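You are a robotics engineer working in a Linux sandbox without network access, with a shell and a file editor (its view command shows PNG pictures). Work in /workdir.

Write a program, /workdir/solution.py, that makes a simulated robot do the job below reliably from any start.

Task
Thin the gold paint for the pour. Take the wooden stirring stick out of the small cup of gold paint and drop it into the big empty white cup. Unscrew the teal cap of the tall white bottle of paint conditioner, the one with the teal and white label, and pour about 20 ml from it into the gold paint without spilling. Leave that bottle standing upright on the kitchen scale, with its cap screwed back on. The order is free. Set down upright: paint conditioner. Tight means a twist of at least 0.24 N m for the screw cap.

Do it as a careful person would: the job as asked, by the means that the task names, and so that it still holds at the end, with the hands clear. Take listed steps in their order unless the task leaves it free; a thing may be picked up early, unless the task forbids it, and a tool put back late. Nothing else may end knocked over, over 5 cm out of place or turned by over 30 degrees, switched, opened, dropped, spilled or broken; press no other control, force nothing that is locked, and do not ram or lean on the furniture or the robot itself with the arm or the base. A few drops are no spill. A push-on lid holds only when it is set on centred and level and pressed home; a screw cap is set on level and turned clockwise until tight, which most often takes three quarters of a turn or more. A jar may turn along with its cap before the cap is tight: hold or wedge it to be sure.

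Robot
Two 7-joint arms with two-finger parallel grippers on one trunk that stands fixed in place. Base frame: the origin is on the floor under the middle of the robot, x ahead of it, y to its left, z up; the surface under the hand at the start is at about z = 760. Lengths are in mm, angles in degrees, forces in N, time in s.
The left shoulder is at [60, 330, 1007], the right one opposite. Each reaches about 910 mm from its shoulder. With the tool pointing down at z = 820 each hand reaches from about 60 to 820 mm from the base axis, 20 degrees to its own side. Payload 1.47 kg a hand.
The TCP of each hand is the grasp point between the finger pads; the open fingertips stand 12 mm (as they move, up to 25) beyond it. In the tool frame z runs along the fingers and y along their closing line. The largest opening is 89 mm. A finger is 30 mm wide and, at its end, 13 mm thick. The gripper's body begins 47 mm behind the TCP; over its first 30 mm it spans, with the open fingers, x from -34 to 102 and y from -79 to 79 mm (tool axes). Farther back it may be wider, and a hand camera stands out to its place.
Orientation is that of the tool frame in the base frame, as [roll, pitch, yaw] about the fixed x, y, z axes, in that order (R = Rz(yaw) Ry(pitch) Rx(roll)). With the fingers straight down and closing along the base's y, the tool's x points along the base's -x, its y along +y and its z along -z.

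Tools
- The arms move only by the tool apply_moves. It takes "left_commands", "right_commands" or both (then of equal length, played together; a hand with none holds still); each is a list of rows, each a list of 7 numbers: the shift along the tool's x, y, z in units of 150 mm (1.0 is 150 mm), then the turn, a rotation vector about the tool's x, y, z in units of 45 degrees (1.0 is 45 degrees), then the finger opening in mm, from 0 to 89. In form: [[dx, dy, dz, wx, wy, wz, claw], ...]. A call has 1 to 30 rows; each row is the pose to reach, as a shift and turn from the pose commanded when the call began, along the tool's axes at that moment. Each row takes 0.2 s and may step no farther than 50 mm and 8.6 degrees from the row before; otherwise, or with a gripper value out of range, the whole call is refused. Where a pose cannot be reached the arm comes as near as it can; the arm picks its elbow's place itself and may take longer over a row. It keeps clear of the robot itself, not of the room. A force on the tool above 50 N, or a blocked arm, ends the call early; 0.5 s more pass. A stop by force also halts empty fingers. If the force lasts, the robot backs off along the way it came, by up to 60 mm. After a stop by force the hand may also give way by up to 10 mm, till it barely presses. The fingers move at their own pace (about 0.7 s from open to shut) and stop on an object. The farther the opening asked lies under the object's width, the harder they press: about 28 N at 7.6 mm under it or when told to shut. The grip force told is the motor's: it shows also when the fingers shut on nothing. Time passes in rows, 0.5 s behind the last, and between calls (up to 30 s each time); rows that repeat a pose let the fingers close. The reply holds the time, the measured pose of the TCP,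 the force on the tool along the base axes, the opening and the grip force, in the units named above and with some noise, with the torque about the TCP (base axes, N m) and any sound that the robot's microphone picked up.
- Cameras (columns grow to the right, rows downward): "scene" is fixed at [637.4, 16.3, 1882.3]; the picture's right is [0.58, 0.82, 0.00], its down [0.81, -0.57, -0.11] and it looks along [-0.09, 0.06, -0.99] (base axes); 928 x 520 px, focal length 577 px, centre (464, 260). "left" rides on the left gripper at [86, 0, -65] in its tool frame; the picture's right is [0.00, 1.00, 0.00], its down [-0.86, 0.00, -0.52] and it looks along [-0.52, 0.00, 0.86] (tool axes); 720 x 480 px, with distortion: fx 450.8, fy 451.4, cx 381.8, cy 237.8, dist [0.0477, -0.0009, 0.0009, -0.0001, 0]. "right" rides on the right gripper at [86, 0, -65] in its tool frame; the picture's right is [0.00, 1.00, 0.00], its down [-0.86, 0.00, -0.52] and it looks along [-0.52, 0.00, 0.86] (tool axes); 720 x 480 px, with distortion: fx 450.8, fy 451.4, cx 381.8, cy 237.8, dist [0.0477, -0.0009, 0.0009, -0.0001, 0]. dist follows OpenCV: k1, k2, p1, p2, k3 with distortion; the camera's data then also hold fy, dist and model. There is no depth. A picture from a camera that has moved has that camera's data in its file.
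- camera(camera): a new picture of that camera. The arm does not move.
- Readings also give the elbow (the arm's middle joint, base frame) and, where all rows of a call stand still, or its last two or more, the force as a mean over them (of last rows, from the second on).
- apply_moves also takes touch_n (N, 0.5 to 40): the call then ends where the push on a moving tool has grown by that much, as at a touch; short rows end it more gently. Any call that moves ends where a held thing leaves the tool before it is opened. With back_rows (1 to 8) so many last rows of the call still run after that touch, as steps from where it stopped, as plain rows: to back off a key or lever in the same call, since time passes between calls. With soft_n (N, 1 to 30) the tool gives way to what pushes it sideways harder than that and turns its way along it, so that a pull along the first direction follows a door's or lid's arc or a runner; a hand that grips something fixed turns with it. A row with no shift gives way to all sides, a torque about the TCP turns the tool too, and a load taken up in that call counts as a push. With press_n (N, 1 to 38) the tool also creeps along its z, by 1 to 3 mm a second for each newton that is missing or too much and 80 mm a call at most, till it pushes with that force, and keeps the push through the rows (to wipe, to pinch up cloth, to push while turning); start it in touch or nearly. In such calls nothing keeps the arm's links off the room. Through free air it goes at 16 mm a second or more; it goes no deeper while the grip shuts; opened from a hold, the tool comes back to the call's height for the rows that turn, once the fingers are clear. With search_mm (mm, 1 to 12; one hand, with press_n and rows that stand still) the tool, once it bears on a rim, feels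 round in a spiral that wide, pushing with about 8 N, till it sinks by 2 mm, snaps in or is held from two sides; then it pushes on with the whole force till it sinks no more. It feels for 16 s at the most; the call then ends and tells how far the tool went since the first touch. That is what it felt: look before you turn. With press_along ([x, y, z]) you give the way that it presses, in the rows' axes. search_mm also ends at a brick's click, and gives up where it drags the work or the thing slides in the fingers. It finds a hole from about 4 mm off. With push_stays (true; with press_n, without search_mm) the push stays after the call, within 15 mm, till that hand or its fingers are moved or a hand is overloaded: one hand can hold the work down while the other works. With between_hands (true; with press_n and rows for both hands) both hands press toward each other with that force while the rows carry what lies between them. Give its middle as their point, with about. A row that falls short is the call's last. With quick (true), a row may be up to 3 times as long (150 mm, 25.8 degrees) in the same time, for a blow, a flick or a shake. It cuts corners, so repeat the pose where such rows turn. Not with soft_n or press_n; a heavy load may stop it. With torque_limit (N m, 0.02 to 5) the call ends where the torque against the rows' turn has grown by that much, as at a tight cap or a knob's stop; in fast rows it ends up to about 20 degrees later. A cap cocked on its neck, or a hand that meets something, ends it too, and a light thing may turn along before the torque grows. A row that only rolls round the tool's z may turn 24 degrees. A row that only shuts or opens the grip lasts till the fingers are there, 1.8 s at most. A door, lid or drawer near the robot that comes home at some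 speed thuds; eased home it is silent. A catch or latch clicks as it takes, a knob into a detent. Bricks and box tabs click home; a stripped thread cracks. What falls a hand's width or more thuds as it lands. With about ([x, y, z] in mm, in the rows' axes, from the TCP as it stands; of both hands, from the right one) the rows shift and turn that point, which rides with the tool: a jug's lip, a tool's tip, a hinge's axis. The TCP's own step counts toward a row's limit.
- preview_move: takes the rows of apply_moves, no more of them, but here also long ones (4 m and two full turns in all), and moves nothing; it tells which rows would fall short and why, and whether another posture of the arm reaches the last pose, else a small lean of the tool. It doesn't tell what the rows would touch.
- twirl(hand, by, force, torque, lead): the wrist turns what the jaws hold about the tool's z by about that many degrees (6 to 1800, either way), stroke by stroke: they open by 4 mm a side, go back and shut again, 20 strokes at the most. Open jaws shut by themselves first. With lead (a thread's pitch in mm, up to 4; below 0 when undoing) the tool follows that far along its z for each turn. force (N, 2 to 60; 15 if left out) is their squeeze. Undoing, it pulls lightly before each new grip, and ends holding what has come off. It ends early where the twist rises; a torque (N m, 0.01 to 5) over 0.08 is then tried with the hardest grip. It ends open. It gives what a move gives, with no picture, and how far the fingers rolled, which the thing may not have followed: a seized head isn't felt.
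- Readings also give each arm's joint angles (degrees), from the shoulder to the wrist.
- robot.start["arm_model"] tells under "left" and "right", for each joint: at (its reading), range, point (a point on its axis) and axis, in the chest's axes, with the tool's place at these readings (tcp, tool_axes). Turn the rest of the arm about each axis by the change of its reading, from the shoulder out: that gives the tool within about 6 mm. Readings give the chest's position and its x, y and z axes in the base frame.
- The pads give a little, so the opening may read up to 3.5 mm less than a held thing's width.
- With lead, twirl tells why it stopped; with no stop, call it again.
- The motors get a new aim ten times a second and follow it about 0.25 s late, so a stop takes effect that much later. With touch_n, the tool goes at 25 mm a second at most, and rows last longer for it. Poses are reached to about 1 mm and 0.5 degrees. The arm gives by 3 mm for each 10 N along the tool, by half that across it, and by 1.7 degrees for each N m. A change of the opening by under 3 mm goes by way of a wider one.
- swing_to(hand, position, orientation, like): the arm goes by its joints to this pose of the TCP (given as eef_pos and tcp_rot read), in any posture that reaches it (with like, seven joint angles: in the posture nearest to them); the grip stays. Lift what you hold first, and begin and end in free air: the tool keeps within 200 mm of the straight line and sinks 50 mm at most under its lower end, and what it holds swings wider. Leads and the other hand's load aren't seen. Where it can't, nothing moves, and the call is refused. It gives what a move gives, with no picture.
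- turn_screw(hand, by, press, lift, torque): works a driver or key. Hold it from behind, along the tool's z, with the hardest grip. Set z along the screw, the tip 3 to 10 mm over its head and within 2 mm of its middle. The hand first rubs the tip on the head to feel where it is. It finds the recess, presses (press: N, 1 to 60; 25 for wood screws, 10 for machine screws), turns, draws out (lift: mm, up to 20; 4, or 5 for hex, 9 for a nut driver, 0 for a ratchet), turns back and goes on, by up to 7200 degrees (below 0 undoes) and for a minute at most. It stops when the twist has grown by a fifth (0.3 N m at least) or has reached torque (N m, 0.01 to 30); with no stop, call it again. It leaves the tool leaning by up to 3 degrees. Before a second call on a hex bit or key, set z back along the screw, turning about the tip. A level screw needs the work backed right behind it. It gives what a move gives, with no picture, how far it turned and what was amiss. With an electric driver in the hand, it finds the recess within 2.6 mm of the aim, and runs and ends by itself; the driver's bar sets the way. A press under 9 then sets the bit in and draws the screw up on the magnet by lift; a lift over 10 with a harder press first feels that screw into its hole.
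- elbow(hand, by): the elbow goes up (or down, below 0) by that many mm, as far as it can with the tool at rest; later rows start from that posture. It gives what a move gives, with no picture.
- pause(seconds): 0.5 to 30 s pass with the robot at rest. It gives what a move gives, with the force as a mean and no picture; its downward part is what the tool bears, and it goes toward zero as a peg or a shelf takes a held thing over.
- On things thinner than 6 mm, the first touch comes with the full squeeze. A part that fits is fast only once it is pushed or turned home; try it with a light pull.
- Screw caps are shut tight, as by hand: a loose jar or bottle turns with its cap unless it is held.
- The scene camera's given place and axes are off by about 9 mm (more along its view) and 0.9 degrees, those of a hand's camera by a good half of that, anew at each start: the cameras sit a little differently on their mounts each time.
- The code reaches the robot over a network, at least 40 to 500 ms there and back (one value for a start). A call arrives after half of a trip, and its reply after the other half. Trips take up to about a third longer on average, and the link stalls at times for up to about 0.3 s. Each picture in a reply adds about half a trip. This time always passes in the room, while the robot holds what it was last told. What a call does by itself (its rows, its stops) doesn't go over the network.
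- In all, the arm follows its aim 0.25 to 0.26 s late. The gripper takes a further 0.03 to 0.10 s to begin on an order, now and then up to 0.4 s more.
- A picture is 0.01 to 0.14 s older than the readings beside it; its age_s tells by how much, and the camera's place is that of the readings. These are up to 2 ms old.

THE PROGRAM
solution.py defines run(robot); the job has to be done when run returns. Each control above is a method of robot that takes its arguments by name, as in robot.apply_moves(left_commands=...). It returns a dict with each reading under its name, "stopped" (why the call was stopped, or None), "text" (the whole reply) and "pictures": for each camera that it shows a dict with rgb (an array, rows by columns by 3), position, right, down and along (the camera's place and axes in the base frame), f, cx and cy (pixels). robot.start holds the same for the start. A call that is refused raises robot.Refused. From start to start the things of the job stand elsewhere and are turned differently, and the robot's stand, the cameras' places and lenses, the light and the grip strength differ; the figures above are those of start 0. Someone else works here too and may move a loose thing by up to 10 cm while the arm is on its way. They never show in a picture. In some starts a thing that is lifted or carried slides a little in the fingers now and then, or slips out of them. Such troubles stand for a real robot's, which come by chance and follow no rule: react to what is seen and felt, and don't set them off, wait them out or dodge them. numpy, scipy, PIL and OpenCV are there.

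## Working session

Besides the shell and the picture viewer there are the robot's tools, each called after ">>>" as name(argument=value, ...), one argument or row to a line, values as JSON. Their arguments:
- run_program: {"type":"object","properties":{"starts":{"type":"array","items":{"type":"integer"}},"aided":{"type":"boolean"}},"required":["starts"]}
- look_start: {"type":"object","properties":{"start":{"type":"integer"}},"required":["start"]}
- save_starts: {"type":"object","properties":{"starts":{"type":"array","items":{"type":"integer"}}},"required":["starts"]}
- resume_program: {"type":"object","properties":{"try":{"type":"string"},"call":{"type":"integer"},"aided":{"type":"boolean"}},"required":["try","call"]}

Start 0 reads:
time_s: 0.0
left_eef_pos: [326.0, 216.7, 1139.7]
left_tcp_rot: [-180.0, 0.0, 180.0]
left_force: [-0.2, -0.3, 0.9]
left_ft_torque: [-0.02, -0.01, 0.02]
left_opening: 88.4
left_grip_force: 0.0
left_joint angles: [73.2, -42.5, -28.9, 118.0, -19.4, 100.2, -132.5]
left_elbow: [35.4, 491.4, 1251.4]
right_eef_pos: [381.5, -88.8, 1120.5]
right_tcp_rot: [180.0, 0.0, -180.0]
right_force: [0.3, 0.9, 0.3]
right_ft_torque: [0.0, 0.02, -0.03]
right_opening: 89.0
right_grip_force: 0.0
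right_joint angles: [44.5, -14.0, -6.4, 106.3, -1.6, 87.7, -141.7]
right_elbow: [48.5, -348.7, 1303.7]
chest position: [-0.1, -0.1, 1007.0]
chest axes: [[1.0, 0.0, 0.0], [0.0, 1.0, 0.0], [0.0, 0.0, 1.0]]
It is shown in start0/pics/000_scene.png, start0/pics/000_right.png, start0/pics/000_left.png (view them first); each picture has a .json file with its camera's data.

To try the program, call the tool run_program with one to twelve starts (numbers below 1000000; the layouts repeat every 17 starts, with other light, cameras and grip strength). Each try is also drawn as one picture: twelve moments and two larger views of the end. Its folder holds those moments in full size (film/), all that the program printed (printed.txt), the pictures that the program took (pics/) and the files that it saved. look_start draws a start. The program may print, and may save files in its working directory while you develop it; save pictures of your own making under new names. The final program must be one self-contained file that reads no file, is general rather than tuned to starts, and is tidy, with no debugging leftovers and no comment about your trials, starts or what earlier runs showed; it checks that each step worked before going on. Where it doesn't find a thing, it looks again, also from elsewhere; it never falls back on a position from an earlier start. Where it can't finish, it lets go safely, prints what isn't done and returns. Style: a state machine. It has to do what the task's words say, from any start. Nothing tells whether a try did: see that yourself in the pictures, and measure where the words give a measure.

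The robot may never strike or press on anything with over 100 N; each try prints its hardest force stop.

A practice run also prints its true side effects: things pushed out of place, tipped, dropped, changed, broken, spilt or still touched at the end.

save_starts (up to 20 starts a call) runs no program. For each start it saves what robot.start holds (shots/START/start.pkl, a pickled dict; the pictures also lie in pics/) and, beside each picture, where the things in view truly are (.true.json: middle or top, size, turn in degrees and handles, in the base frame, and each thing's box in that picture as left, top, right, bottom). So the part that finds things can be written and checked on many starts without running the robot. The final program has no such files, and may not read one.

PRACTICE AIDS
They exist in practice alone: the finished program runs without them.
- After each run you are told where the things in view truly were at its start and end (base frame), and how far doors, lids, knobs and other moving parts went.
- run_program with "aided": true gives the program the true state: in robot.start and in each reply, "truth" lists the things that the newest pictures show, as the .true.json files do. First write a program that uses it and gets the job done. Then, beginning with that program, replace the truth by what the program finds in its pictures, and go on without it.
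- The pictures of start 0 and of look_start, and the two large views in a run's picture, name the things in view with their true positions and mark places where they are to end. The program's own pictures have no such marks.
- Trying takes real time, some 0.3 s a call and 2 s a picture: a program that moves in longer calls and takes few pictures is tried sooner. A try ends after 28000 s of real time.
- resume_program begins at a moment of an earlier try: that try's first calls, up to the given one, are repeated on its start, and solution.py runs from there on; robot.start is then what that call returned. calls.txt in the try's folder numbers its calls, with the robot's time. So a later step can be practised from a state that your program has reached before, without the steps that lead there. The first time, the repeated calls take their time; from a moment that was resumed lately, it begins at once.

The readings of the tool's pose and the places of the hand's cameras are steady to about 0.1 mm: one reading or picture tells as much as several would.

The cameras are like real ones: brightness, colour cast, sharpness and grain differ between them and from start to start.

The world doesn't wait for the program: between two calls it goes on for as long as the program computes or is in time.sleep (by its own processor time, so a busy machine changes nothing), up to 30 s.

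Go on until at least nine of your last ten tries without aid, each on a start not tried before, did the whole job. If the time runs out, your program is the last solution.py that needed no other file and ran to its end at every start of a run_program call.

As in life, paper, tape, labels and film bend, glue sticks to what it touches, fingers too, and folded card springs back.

```bash
cd /workdir; ls -laR . | head -50; cat start0/pics/*.json; nproc; free -g; python3 -c "import cv2, scipy, numpy; print(cv2.__version__, scipy.__version__, numpy.__version__)"; pip list 2>/dev/null
```

```text
.:
total 16
drwxr-xr-x  4 agent agent 4096 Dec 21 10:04 .
drwxr-xr-x 22 root  root  4096 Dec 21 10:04 ..
drwxr-xr-x  2 agent agent 4096 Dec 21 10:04 pics
drwxr-xr-x  3 agent agent 4096 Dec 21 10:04 start0

./pics:
total 8
drwxr-xr-x 2 agent agent 4096 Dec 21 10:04 .
drwxr-xr-x 4 agent agent 4096 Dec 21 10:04 ..

./start0:
total 12
drwxr-xr-x 3 agent agent 4096 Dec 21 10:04 .
drwxr-xr-x 4 agent agent 4096 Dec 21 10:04 ..
drwxr-xr-x 2 agent agent 4096 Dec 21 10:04 pics

./start0/pics:
total 1404
drwxr-xr-x 2 agent agent   4096 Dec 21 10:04 .
drwxr-xr-x 3 agent agent   4096 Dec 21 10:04 ..
-rw-r--r-- 1 agent agent    274 Jan  1  1970 000_left.json
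-rw-r--r-- 1 agent agent 401182 Jan  1  1970 000_left.png
-rw-r--r-- 1 agent agent    274 Jan  1  1970 000_right.json
-rw-r--r-- 1 agent agent 388235 Jan  1  1970 000_right.png
-rw-r--r-- 1 agent agent    192 Jan  1  1970 000_scene.json
-rw-r--r-- 1 agent agent 623949 Jan  1  1970 000_scene.png
{"position": [240.2, 216.9, 1204.2], "right": [-0.0013, 1.0, -0.0013], "down": [0.8559, 0.0018, 0.5172], "along": [0.5172, -0.0005, -0.8559], "f": 450.8, "cx": 381.8, "cy": 237.8, "fy": 451.4, "dist": [0.0477, -0.0009, 0.0009, -0.0001, 0], "model": "radial", "age_s": 0.083}{"position": [294.4, -88.8, 1186.3], "right": [-0.0011, 1.0, -0.0012], "down": [0.8558, 0.0016, 0.5172], "along": [0.5172, -0.0004, -0.8558], "f": 450.8, "cx": 381.8, "cy": 237.8, "fy": 451.4, "dist": [0.0477, -0.0009, 0.0009, -0.0001, 0], "model": "radial", "age_s": 0.104}{"position": [637.4, 16.3, 1882.3], "right": [0.577, 0.8168, 0.0], "down": [0.8116, -0.5733, -0.1124], "along": [-0.0918, 0.0649, -0.9937], "f": 577.0, "cx": 464.0, "cy": 260.0, "age_s": 0.09}2
               total        used        free      shared  buff/cache   available
Mem:               3           0           3           0           0           3
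Swap:              0           0           0
4.12.0 1.16.1 2.3.5
```

View /workdir/start0/pics/000_scene.png

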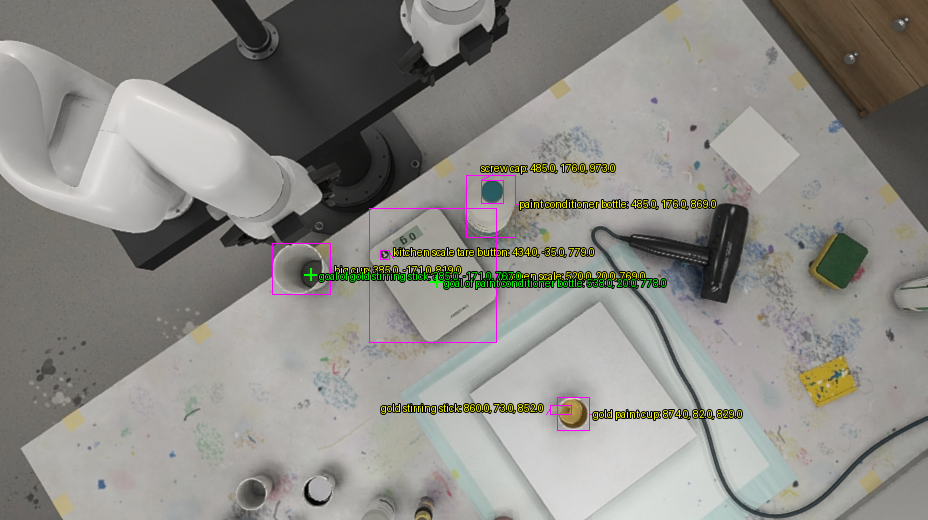

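View /workdir/start0/pics/000_right.png

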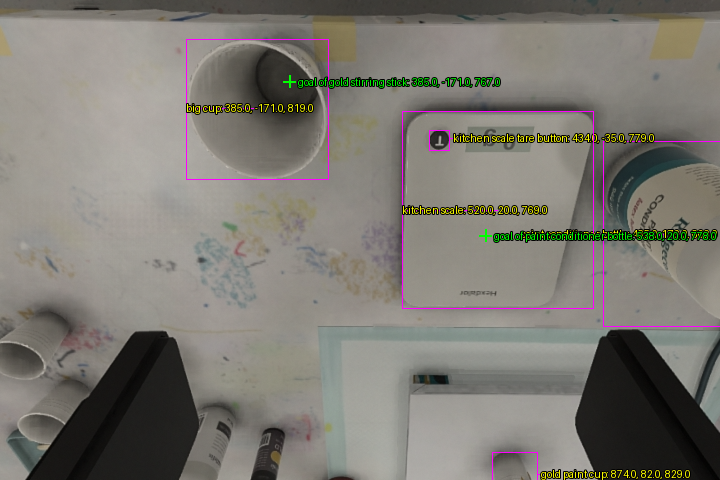

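View /workdir/start0/pics/000_left.png

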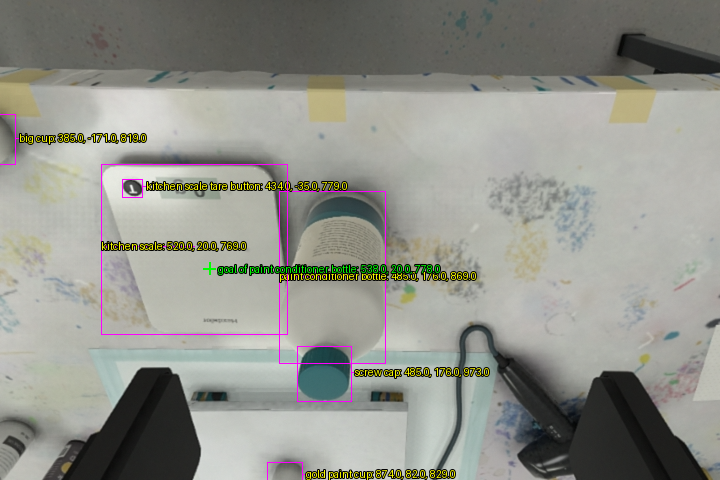

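>>> save_starts(
  starts=[0,1,2,3,4,5,6,7,8,9,10,11,12,13,14,15,16],
)

```text
shots/0: start.pkl, pics/000_scene.true.json, pics/000_right.true.json, pics/000_left.true.json
shots/1: start.pkl, pics/000_scene.true.json, pics/000_right.true.json, pics/000_left.true.json
shots/2: start.pkl, pics/000_scene.true.json, pics/000_right.true.json, pics/000_left.true.json
shots/3: start.pkl, pics/000_scene.true.json, pics/000_right.true.json, pics/000_left.true.json
shots/4: start.pkl, pics/000_scene.true.json, pics/000_right.true.json, pics/000_left.true.json
shots/5: start.pkl, pics/000_scene.true.json, pics/000_right.true.json, pics/000_left.true.json
shots/6: start.pkl, pics/000_scene.true.json, pics/000_right.true.json, pics/000_left.true.json
shots/7: start.pkl, pics/000_scene.true.json, pics/000_right.true.json, pics/000_left.true.json
shots/8: start.pkl, pics/000_scene.true.json, pics/000_right.true.json, pics/000_left.true.json
shots/9: start.pkl, pics/000_scene.true.json, pics/000_right.true.json, pics/000_left.true.json
shots/10: start.pkl, pics/000_scene.true.json, pics/000_right.true.json, pics/000_left.true.json
shots/11: start.pkl, pics/000_scene.true.json, pics/000_right.true.json, pics/000_left.true.json
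shots/12: start.pkl, pics/000_scene.true.json, pics/000_right.true.json, pics/000_left.true.json
shots/13: start.pkl, pics/000_scene.true.json, pics/000_right.true.json, pics/000_left.true.json
shots/14: start.pkl, pics/000_scene.true.json, pics/000_right.true.json, pics/000_left.true.json
shots/15: start.pkl, pics/000_scene.true.json, pics/000_right.true.json, pics/000_left.true.json
shots/16: start.pkl, pics/000_scene.true.json, pics/000_right.true.json, pics/000_left.true.json
```

```bash
cd /workdir; ls shots/0 shots/0/pics; cat shots/0/pics/000_scene.true.json; echo; python3 -c "
import pickle
s=pickle.load(open('shots/0/start.pkl','rb'))
for k,v in s.items():
    if k=='pictures':
        for c,p in v.items(): print(c,{a:(b if a!='rgb' else b.shape) for a,b in p.items()})
    else: print(k,repr(v))
"
```

```text
shots/0:
pics
start.pkl

shots/0/pics:
000_left.json
000_left.png
000_left.true.json
000_right.json
000_right.png
000_right.true.json
000_scene.json
000_scene.png
000_scene.true.json
{"time_s": 0.0, "things": [{"name": "gold stirring stick", "centre": [860.0, 73.0, 852.0], "size": [114.0, 10.0, 2.0], "yaw": -145.0, "tilt": 56, "foot_top_z": [804.0, 900.0], "box": [550, 405, 571, 414]}, {"name": "big cup", "centre": [385.0, -171.0, 819.0], "size": [89.0, 87.0, 118.0], "yaw": 158.0, "tilt": 0, "foot_top_z": [760.0, 878.0], "box": [272, 243, 330, 294]}, {"name": "paint conditioner bottle", "centre": [485.0, 176.0, 869.0], "size": [86.0, 86.0, 219.0], "yaw": 9.0, "tilt": 0, "foot_top_z": [760.0, 979.0], "box": [466, 175, 515, 237]}, {"name": "gold paint cup", "centre": [874.0, 82.0, 829.0], "size": [54.0, 52.0, 58.0], "yaw": -90.0, "tilt": 0, "foot_top_z": [800.0, 858.0], "box": [557, 397, 589, 430]}, {"name": "kitchen scale pan", "top": [538.0, 20.0, 778.0],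 "size": [146.0, 140.0], "yaw": -90.0}, {"name": "screw cap", "centre": [485.0, 176.0, 973.0], "size": [35.0, 35.0, 18.0], "yaw": 9.0, "tilt": 0, "foot_top_z": [964.0, 982.0], "box": [481, 180, 503, 203]}, {"name": "kitchen scale tare button", "centre": [434.0, -35.0, 779.0], "handles": [[434.0, -35.0, 781.0]], "moves": "slides", "axis": [0.0, 0.0, -1.0], "now": -0.0, "shut_open": [0.0, 2.0], "box": [380, 250, 389, 259]}, {"name": "kitchen scale", "centre": [520.0, 20.0, 769.0], "size": [170.0, 220.0, 18.0], "yaw": -90.0, "tilt": 0, "foot_top_z": [760.0, 778.0], "box": [369, 208, 496, 342]}]}
stopped None
text 'time_s: 0.0\nleft_eef_pos: [326.0, 216.7, 1139.7]\nleft_tcp_rot: [-180.0, 0.0, 180.0]\nleft_force: [-0.2, -0.3, 0.9]\nleft_ft_torque: [-0.02, -0.01, 0.02]\nleft_opening: 88.4\nleft_grip_force: 0.0\nleft_joint angles: [73.2, -42.5, -28.9, 118.0, -19.4, 100.2, -132.5]\nleft_elbow: [35.4, 491.4, 1251.4]\nright_eef_pos: [381.5, -88.8, 1120.5]\nright_tcp_rot: [180.0, 0.0, -180.0]\nright_force: [0.3, 0.9, 0.3]\nright_ft_torque: [0.0, 0.02, -0.03]\nright_opening: 89.0\nright_grip_force: 0.0\nright_joint angles: [44.5, -14.0, -6.4, 106.3, -1.6, 87.7, -141.7]\nright_elbow: [48.5, -348.7, 1303.7]\nchest position: [-0.1, -0.1, 1007.0]\nchest axes: [[1.0, 0.0, 0.0], [0.0, 1.0, 0.0], [0.0, 0.0, 1.0]]'
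time_s 0.0
left_eef_pos [326.0, 216.7, 1139.7]
left_tcp_rot [-180.0, 0.0, 180.0]
left_force [-0.2, -0.3, 0.9]
left_ft_torque [-0.02, -0.01, 0.02]
left_opening 88.4
left_grip_force 0.0
left_joint angles [73.2, -42.5, -28.9, 118.0, -19.4, 100.2, -132.5]
left_elbow [35.4, 491.4, 1251.4]
right_eef_pos [381.5, -88.8, 1120.5]
right_tcp_rot [180.0, 0.0, -180.0]
right_force [0.3, 0.9, 0.3]
right_ft_torque [0.0, 0.02, -0.03]
right_opening 89.0
right_grip_force 0.0
right_joint angles [44.5, -14.0, -6.4, 106.3, -1.6, 87.7, -141.7]
right_elbow [48.5, -348.7, 1303.7]
chest position [-0.1, -0.1, 1007.0]
chest axes [[1.0, 0.0, 0.0], [0.0, 1.0, 0.0], [0.0, 0.0, 1.0]]
scene {'position': array([ 637.4,   16.3, 1882.3]), 'right': array([0.577 , 0.8168, 0.    ]), 'down': array([ 0.8116, -0.5733, -0.1124]), 'along': array([-0.0918,  0.0649, -0.9937]), 'f': 577.0, 'cx': 464.0, 'cy': 260.0, 'age_s': 0.09, 'rgb': (520, 928, 3)}
right {'position': array([ 294.4,  -88.8, 1186.3]), 'right': array([-0.0011,  1.    , -0.0012]), 'down': array([0.8558, 0.0016, 0.5172]), 'along': array([ 5.172e-01, -4.000e-04, -8.558e-01]), 'f': 450.8, 'cx': 381.8, 'cy': 237.8, 'fy': 451.4, 'dist': array([ 0.0477, -0.0009,  0.0009, -0.0001,  0.    ]), 'model': 'radial', 'age_s': 0.104, 'rgb': (480, 720, 3)}
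left {'position': array([ 240.2,  216.9, 1204.2]), 'right': array([-0.0013,  1.    , -0.0013]), 'down': array([0.8559, 0.0018, 0.5172]), 'along': array([ 5.172e-01, -5.000e-04, -8.559e-01]), 'f': 450.8, 'cx': 381.8, 'cy': 237.8, 'fy': 451.4, 'dist': array([ 0.0477, -0.0009,  0.0009, -0.0001,  0.    ]), 'model': 'radial', 'age_s': 0.083, 'rgb': (480, 720, 3)}
arm_model {'left': {'at': [73.15, -42.53, -28.87, 118.02, -19.37, 100.16, -132.51], 'range': [[-175.0, 175.0], [-116.0, 118.0], [-175.0, 175.0], [-3.0, 181.0], [-175.0, 175.0], [-95.0, 178.0], [-175.0, 175.0]], 'point': [[60.0, 330.0, 0.0], [60.0, 330.0, 0.0], [2.6, 519.6, 215.9], [36.7, 494.5, 247.0], [274.7, 272.8, 379.4], [274.7, 272.8, 379.4], [326.1, 216.8, 282.4]], 'axis': [[0.0, 0.0, -1.0], [0.9571, 0.2898, 0.0], [0.1959, -0.6469, -0.7369], [0.735, 0.5944, -0.3264], [-0.6651, 0.7256, -0.1764], [0.7372, 0.6757, 0.0], [-0.0001, 0.0, 1.0]], 'slides': [False, False, False, False, False, False, False], 'tcp': [326.1, 216.8, 132.6], 'tool_axes': [[-1.0, 0.0, -0.0001], [0.0, 1.0, 0.0], [0.0001, 0.0, -1.0]]}, 'right': {'at': [44.51, -14.04, -6.42, 106.29, -1.57, 87.65, -141.65], 'range': [[-175.0, 175.0], [-116.0, 118.0], [-175.0, 175.0], [-3.0, 181.0], [-175.0, 175.0], [-95.0, 178.0], [-175.0, 175.0]], 'point': [[60.0, -330.0, 0.0], [60.0, -330.0, 0.0], [9.3, -379.8, 284.3], [49.5, -348.5, 296.9], [321.7, -135.9, 360.3], [321.7, -135.9, 360.3], [381.4, -88.8, 263.3]], 'axis': [[0.0, 0.0, 1.0], [-0.701, 0.7132, 0.0], [-0.173, -0.17, 0.9701], [-0.6192, 0.7847, 0.0271], [0.7837, 0.6198, -0.0408], [-0.6204, 0.7843, -0.0003], [0.0003, -0.0002, -1.0]], 'slides': [False, False, False, False, False, False, False], 'tcp': [381.4, -88.8, 113.5], 'tool_axes': [[-1.0, 0.0001, -0.0003], [0.0001, 1.0, -0.0002], [0.0003, -0.0002, -1.0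]]}}
```

```bash
cd /workdir; cat > tab.py <<'E'
import json,pickle,sys
for i in map(int,sys.argv[1:]):
    s=pickle.load(open(f'shots/{i}/start.pkl','rb'))
    T={}
    for c in ('scene','left','right'):
        for t in json.load(open(f'shots/{i}/pics/000_{c}.true.json'))['things']:
            T.setdefault(t['name'],t)
    print('---',i,s['left_eef_pos'],s['right_eef_pos'],s['chest position'],s['pictures']['scene']['position'],s['pictures']['scene']['f'],s['pictures']['scene']['rgb'].shape)
    for n in sorted(T):
        t=T[n]
        if 'tare' in n: continue
        print('  ',n,t.get('centre',t.get('top')),t.get('size'),t.get('yaw'),t.get('tilt'),t.get('foot_top_z'))
E
python3 tab.py $(seq 0 16)
python3 - <<'E'
from PIL import Image
for k in range(3):
    W=Image.new('RGB',(928*2,520*3))
    for j in range(6):
        i=k*6+j
        if i>16: break
        W.paste(Image.open(f'/workdir/shots/{i}/pics/000_scene.png'),((j%2)*928,(j//2)*520))
    W.save(f'/tmp/m{k}.png')
E
```

```text
--- 0 [326.0, 216.7, 1139.7] [381.5, -88.8, 1120.5] [-0.1, -0.1, 1007.0] [ 637.4   16.3 1882.3] 577.0 (520, 928, 3)
   big cup [385.0, -171.0, 819.0] [89.0, 87.0, 118.0] 158.0 0 [760.0, 878.0]
   gold paint cup [874.0, 82.0, 829.0] [54.0, 52.0, 58.0] -90.0 0 [800.0, 858.0]
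   gold stirring stick [860.0, 73.0, 852.0] [114.0, 10.0, 2.0] -145.0 56 [804.0, 900.0]
   kitchen scale [520.0, 20.0, 769.0] [170.0, 220.0, 18.0] -90.0 0 [760.0, 778.0]
   kitchen scale pan [538.0, 20.0, 778.0] [146.0, 140.0] -90.0 None None
   paint conditioner bottle [485.0, 176.0, 869.0] [86.0, 86.0, 219.0] 9.0 0 [760.0, 979.0]
   screw cap [485.0, 176.0, 973.0] [35.0, 35.0, 18.0] 9.0 0 [964.0, 982.0]
--- 1 [330.2, 210.5, 1162.4] [381.5, -89.0, 1131.7] [-0.0, -0.1, 1007.2] [ 621.6 -396.7 2155.7] 714.3 (520, 928, 3)
   big cup [419.0, -191.0, 819.0] [89.0, 87.0, 118.0] 103.0 0 [760.0, 878.0]
   gold paint cup [824.0, 32.0, 829.0] [54.0, 52.0, 58.0] -90.0 0 [800.0, 858.0]
   gold stirring stick [810.0, 22.0, 852.0] [114.0, 10.0, 2.0] -145.0 56 [804.0, 900.0]
   kitchen scale [470.0, -30.0, 769.0] [170.0, 220.0, 18.0] -90.0 0 [760.0, 778.0]
   kitchen scale pan [488.0, -30.0, 778.0] [146.0, 140.0] -90.0 None None
   paint conditioner bottle [375.0, 363.0, 869.0] [86.0, 86.0, 219.0] 2.0 0 [760.0, 979.0]
   screw cap [375.0, 363.0, 973.0] [35.0, 35.0, 18.0] 2.0 0 [964.0, 982.0]
--- 2 [316.4, 230.6, 1178.6] [384.5, -75.5, 1132.6] [-0.0, -0.0, 1007.2] [ 825.6  185.5 1820.4] 552.0 (520, 928, 3)
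   big cup [601.0, -331.0, 819.0] [89.0, 87.0, 118.0] -11.0 0 [760.0, 878.0]
   gold paint cup [824.0, 32.0, 829.0] [54.0, 52.0, 58.0] -90.0 0 [800.0, 858.0]
   gold stirring stick [810.0, 22.0, 852.0] [114.0, 10.0, 2.0] -145.0 56 [804.0, 900.0]
   kitchen scale [470.0, -30.0, 769.0] [170.0, 220.0, 18.0] -90.0 0 [760.0, 778.0]
   kitchen scale pan [488.0, -30.0, 778.0] [146.0, 140.0] -90.0 None None
   paint conditioner bottle [429.0, 348.0, 869.0] [86.0, 86.0, 219.0] 68.0 0 [760.0, 979.0]
   screw cap [429.0, 348.0, 973.0] [35.0, 35.0, 18.0] 68.0 0 [964.0, 982.0]
--- 3 [347.7, 179.9, 1131.2] [363.1, -146.6, 1207.6] [0.2, -0.0, 1007.1] [ 748.9 -333.7 1809.9] 564.4 (520, 928, 3)
   big cup [501.0, -423.0, 819.0] [89.0, 87.0, 118.0] -117.0 0 [760.0, 878.0]
   gold paint cup [774.0, 32.0, 829.0] [54.0, 52.0, 58.0] -90.0 0 [800.0, 858.0]
   gold stirring stick [760.0, 22.0, 852.0] [114.0, 10.0, 2.0] -145.0 56 [804.0, 900.0]
   kitchen scale [420.0, -30.0, 769.0] [170.0, 220.0, 18.0] -90.0 0 [760.0, 778.0]
   kitchen scale pan [438.0, -30.0, 778.0] [146.0, 140.0] -90.0 None None
   paint conditioner bottle [412.0, 171.0, 869.0] [86.0, 86.0, 219.0] 154.0 0 [760.0, 979.0]
   screw cap [412.0, 171.0, 973.0] [35.0, 35.0, 18.0] 154.0 0 [964.0, 982.0]
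--- 4 [342.4, 190.4, 1147.6] [364.4, -143.4, 1170.1] [-0.2, 0.2, 1007.0] [ 675.9 -146.  1862.3] 496.8 (520, 928, 3)
   big cup [557.0, -330.0, 819.0] [89.0, 87.0, 118.0] -179.0 0 [760.0, 878.0]
   gold paint cup [824.0, 32.0, 829.0] [54.0, 52.0, 58.0] -90.0 0 [800.0, 858.0]
   gold stirring stick [810.0, 22.0, 852.0] [114.0, 10.0, 2.0] -145.0 56 [804.0, 900.0]
   kitchen scale [470.0, -30.0, 769.0] [170.0, 220.0, 18.0] -90.0 0 [760.0, 778.0]
   kitchen scale pan [488.0, -30.0, 778.0] [146.0, 140.0] -90.0 None None
   paint conditioner bottle [375.0, 260.0, 869.0] [86.0, 86.0, 219.0] -146.0 0 [760.0, 979.0]
   screw cap [375.0, 260.0, 973.0] [35.0, 35.0, 18.0] -146.0 0 [964.0, 982.0]
--- 5 [332.1, 207.7, 1201.9] [359.1, -156.1, 1216.4] [0.1, -0.1, 1007.0] [ 624.3 -121.6 1831.7] 460.8 (520, 928, 3)
   big cup [438.0, -271.0, 819.0] [89.0, 87.0, 118.0] 146.0 0 [760.0, 878.0]
   gold paint cup [774.0, 32.0, 829.0] [54.0, 52.0, 58.0] -90.0 0 [800.0, 858.0]
   gold stirring stick [760.0, 22.0, 852.0] [114.0, 10.0, 2.0] -145.0 56 [804.0, 900.0]
   kitchen scale pan [438.0, -30.0, 778.0] [146.0, 140.0] -90.0 None None
   paint conditioner bottle [339.0, 156.0, 869.0] [86.0, 86.0, 219.0] -44.0 0 [760.0, 979.0]
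   screw cap [339.0, 156.0, 973.0] [35.0, 35.0, 18.0] -44.0 0 [964.0, 982.0]
--- 6 [418.7, 197.2, 1123.9] [356.5, -162.0, 1129.5] [0.2, 0.2, 1007.0] [ 564.5  -74.1 1889.2] 357.9 (520, 928, 3)
   big cup [566.0, -343.0, 819.0] [89.0, 87.0, 118.0] 62.0 0 [760.0, 878.0]
   gold paint cup [824.0, 32.0, 829.0] [54.0, 52.0, 58.0] -90.0 0 [800.0, 858.0]
   gold stirring stick [810.0, 22.0, 852.0] [114.0, 10.0, 2.0] -145.0 56 [804.0, 900.0]
   kitchen scale [470.0, -30.0, 769.0] [170.0, 220.0, 18.0] -90.0 0 [760.0, 778.0]
   kitchen scale pan [488.0, -30.0, 778.0] [146.0, 140.0] -90.0 None None
   paint conditioner bottle [339.0, 163.0, 869.0] [86.0, 86.0, 219.0] 123.0 0 [760.0, 979.0]
   screw cap [339.0, 163.0, 973.0] [35.0, 35.0, 18.0] 123.0 0 [964.0, 982.0]
--- 7 [335.7, 201.0, 1143.0] [370.6, -126.8, 1146.2] [0.1, -0.1, 1006.9] [ 828.   -13.9 1821.9] 513.3 (520, 928, 3)
   big cup [602.0, -368.0, 819.0] [89.0, 87.0, 118.0] 20.0 0 [760.0, 878.0]
   gold paint cup [874.0, 32.0, 829.0] [54.0, 52.0, 58.0] -90.0 0 [800.0, 858.0]
   gold stirring stick [860.0, 22.0, 852.0] [114.0, 10.0, 2.0] -145.0 56 [804.0, 900.0]
   kitchen scale [520.0, -30.0, 769.0] [170.0, 220.0, 18.0] -90.0 0 [760.0, 778.0]
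   kitchen scale pan [538.0, -30.0, 778.0] [146.0, 140.0] -90.0 None None
   paint conditioner bottle [541.0, 209.0, 869.0] [86.0, 86.0, 219.0] 178.0 0 [760.0, 979.0]
   screw cap [541.0, 209.0, 973.0] [35.0, 35.0, 18.0] 178.0 0 [964.0, 982.0]
--- 8 [351.9, 172.0, 1208.1] [383.1, -80.7, 1158.0] [-0.1, -0.1, 1006.9] [ 697.3  -92.  1855.2] 453.7 (520, 928, 3)
   big cup [503.0, -326.0, 819.0] [89.0, 87.0, 118.0] -7.0 0 [760.0, 878.0]
   gold paint cup [824.0, 82.0, 829.0] [54.0, 52.0, 58.0] -90.0 0 [800.0, 858.0]
   gold stirring stick [810.0, 73.0, 852.0] [114.0, 10.0, 2.0] -145.0 56 [804.0, 900.0]
   kitchen scale [470.0, 20.0, 769.0] [170.0, 220.0, 18.0] -90.0 0 [760.0, 778.0]
   kitchen scale pan [488.0, 20.0, 778.0] [146.0, 140.0] -90.0 None None
   paint conditioner bottle [367.0, 233.0, 869.0] [86.0, 86.0, 219.0] -69.0 0 [760.0, 979.0]
   screw cap [367.0, 233.0, 973.0] [35.0, 35.0, 18.0] -69.0 0 [964.0, 982.0]
--- 9 [364.8, 284.7, 1110.6] [379.4, -96.7, 1161.1] [0.1, 0.1, 1007.1] [ 727.5   51.9 1872.1] 536.0 (520, 928, 3)
   big cup [428.0, -185.0, 819.0] [89.0, 87.0, 118.0] 82.0 0 [760.0, 878.0]
   gold paint cup [824.0, 82.0, 829.0] [54.0, 52.0, 58.0] -90.0 0 [800.0, 858.0]
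   gold stirring stick [810.0, 72.0, 852.0] [114.0, 10.0, 2.0] -145.0 56 [804.0, 900.0]
   kitchen scale [470.0, 20.0, 769.0] [170.0, 220.0, 18.0] -90.0 0 [760.0, 778.0]
   kitchen scale pan [488.0, 20.0, 778.0] [146.0, 140.0] -90.0 None None
   paint conditioner bottle [403.0, 320.0, 869.0] [86.0, 86.0, 219.0] -78.0 0 [760.0, 979.0]
   screw cap [403.0, 320.0, 973.0] [35.0, 35.0, 18.0] -78.0 0 [964.0, 982.0]
--- 10 [386.4, 254.8, 1138.7] [408.7, -526.9, 1160.2] [-0.2, 0.2, 1007.1] [ 740.5 -136.1 1925.1] 528.3 (520, 928, 3)
   big cup [470.0, -286.0, 819.0] [89.0, 87.0, 118.0] -24.0 0 [760.0, 878.0]
   gold paint cup [824.0, 32.0, 829.0] [54.0, 52.0, 58.0] -90.0 0 [800.0, 858.0]
   gold stirring stick [810.0, 22.0, 852.0] [114.0, 10.0, 2.0] -145.0 56 [804.0, 900.0]
   kitchen scale pan [488.0, -30.0, 778.0] [146.0, 140.0] -90.0 None None
   paint conditioner bottle [417.0, 395.0, 869.0] [86.0, 86.0, 219.0] 119.0 0 [760.0, 979.0]
   screw cap [417.0, 395.0, 973.0] [35.0, 35.0, 18.0] 119.0 0 [964.0, 982.0]
   small cup [615.0, -525.0, 789.0] [54.0, 52.0, 58.0] -90.0 0 [760.0, 818.0]
--- 11 [357.9, 159.3, 1145.5] [377.8, -102.9, 1149.0] [0.1, 0.2, 1007.0] [ 419.8  146.6 2283.3] 529.3 (520, 928, 3)
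   big cup [628.0, -464.0, 819.0] [89.0, 87.0, 118.0] -109.0 0 [760.0, 878.0]
   gold paint cup [874.0, -18.0, 829.0] [54.0, 52.0, 58.0] -90.0 0 [800.0, 858.0]
   gold stirring stick [860.0, -28.0, 852.0] [114.0, 10.0, 2.0] -145.0 56 [804.0, 900.0]
   kitchen scale [520.0, -80.0, 769.0] [170.0, 220.0, 18.0] -90.0 0 [760.0, 778.0]
   kitchen scale pan [538.0, -80.0, 778.0] [146.0, 140.0] -90.0 None None
   paint conditioner bottle [415.0, 273.0, 869.0] [86.0, 86.0, 219.0] 79.0 0 [760.0, 979.0]
   screw cap [415.0, 273.0, 973.0] [35.0, 35.0, 18.0] 79.0 0 [964.0, 982.0]
--- 12 [331.3, 209.1, 1171.6] [380.6, -92.7, 1143.7] [0.0, -0.0, 1007.0] [ 688.2   53.9 1848.3] 410.5 (520, 928, 3)
   big cup [484.0, -251.0, 819.0] [89.0, 87.0, 118.0] -134.0 0 [760.0, 878.0]
   gold paint cup [874.0, 32.0, 829.0] [54.0, 52.0, 58.0] -90.0 0 [800.0, 858.0]
   gold stirring stick [860.0, 23.0, 852.0] [114.0, 10.0, 2.0] -145.0 56 [804.0, 900.0]
   kitchen scale [520.0, -30.0, 769.0] [170.0, 220.0, 18.0] -90.0 0 [760.0, 778.0]
   kitchen scale pan [538.0, -30.0, 778.0] [146.0, 140.0] -90.0 None None
   paint conditioner bottle [545.0, 171.0, 869.0] [86.0, 86.0, 219.0] 127.0 0 [760.0, 979.0]
   screw cap [545.0, 171.0, 973.0] [35.0, 35.0, 18.0] 127.0 0 [964.0, 982.0]
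--- 13 [350.7, 174.4, 1110.7] [355.1, -165.4, 1160.5] [0.1, 0.0, 1006.7] [ 791.4 -168.3 1835.6] 494.1 (520, 928, 3)
   big cup [442.0, -358.0, 819.0] [89.0, 87.0, 118.0] 25.0 0 [760.0, 878.0]
   gold paint cup [824.0, -18.0, 829.0] [54.0, 52.0, 58.0] -90.0 0 [800.0, 858.0]
   gold stirring stick [810.0, -28.0, 852.0] [114.0, 10.0, 2.0] -145.0 56 [804.0, 900.0]
   kitchen scale [470.0, -80.0, 769.0] [170.0, 220.0, 18.0] -90.0 0 [760.0, 778.0]
   kitchen scale pan [488.0, -80.0, 778.0] [146.0, 140.0] -90.0 None None
   paint conditioner bottle [378.0, 172.0, 869.0] [86.0, 86.0, 219.0] -148.0 0 [760.0, 979.0]
   screw cap [378.0, 172.0, 973.0] [35.0, 35.0, 18.0] -148.0 0 [964.0, 982.0]
--- 14 [361.5, 288.6, 1163.0] [420.7, -503.8, 1189.5] [0.1, -0.0, 1006.9] [ 733. -170. 1942.] 589.8 (520, 928, 3)
   big cup [590.0, -133.0, 819.0] [89.0, 87.0, 118.0] -103.0 0 [760.0, 878.0]
   gold paint cup [874.0, 82.0, 829.0] [54.0, 52.0, 58.0] -90.0 0 [800.0, 858.0]
   gold stirring stick [860.0, 72.0, 852.0] [114.0, 10.0, 2.0] -145.0 56 [804.0, 900.0]
   kitchen scale pan [538.0, 20.0, 778.0] [146.0, 140.0] -90.0 None None
   paint conditioner bottle [443.0, 420.0, 869.0] [86.0, 86.0, 219.0] -79.0 0 [760.0, 979.0]
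   screw cap [443.0, 420.0, 973.0] [35.0, 35.0, 18.0] -79.0 0 [964.0, 982.0]
--- 15 [345.8, 183.7, 1147.6] [373.2, -118.7, 1142.6] [-0.2, 0.1, 1006.8] [ 560.7   67.5 1842.8] 674.8 (520, 928, 3)
   big cup [502.0, -198.0, 819.0] [89.0, 87.0, 118.0] 81.0 0 [760.0, 878.0]
   gold paint cup [874.0, 82.0, 829.0] [54.0, 52.0, 58.0] -90.0 0 [800.0, 858.0]
   gold stirring stick [860.0, 73.0, 852.0] [114.0, 10.0, 2.0] -145.0 56 [804.0, 900.0]
   kitchen scale [520.0, 20.0, 769.0] [170.0, 220.0, 18.0] -90.0 0 [760.0, 778.0]
   kitchen scale pan [538.0, 20.0, 778.0] [146.0, 140.0] -90.0 None None
   paint conditioner bottle [403.0, 189.0, 869.0] [86.0, 86.0, 219.0] 26.0 0 [760.0, 979.0]
   screw cap [403.0, 189.0, 973.0] [35.0, 35.0, 18.0] 26.0 0 [964.0, 982.0]
--- 16 [352.2, 170.7, 1150.6] [383.9, -77.2, 1166.8] [-0.1, 0.1, 1007.1] [ 725.3 -161.6 1801.2] 487.5 (520, 928, 3)
   big cup [480.0, -220.0, 819.0] [89.0, 87.0, 118.0] -17.0 0 [760.0, 878.0]
   gold paint cup [824.0, 32.0, 829.0] [54.0, 52.0, 58.0] -90.0 0 [800.0, 858.0]
   gold stirring stick [810.0, 22.0, 852.0] [114.0, 10.0, 2.0] -145.0 56 [804.0, 900.0]
   kitchen scale [470.0, -30.0, 769.0] [170.0, 220.0, 18.0] -90.0 0 [760.0, 778.0]
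   kitchen scale pan [488.0, -30.0, 778.0] [146.0, 140.0] -90.0 None None
   paint conditioner bottle [386.0, 250.0, 869.0] [86.0, 86.0, 219.0] -62.0 0 [760.0, 979.0]
   screw cap [386.0, 250.0, 973.0] [35.0, 35.0, 18.0] -62.0 0 [964.0, 982.0]
```

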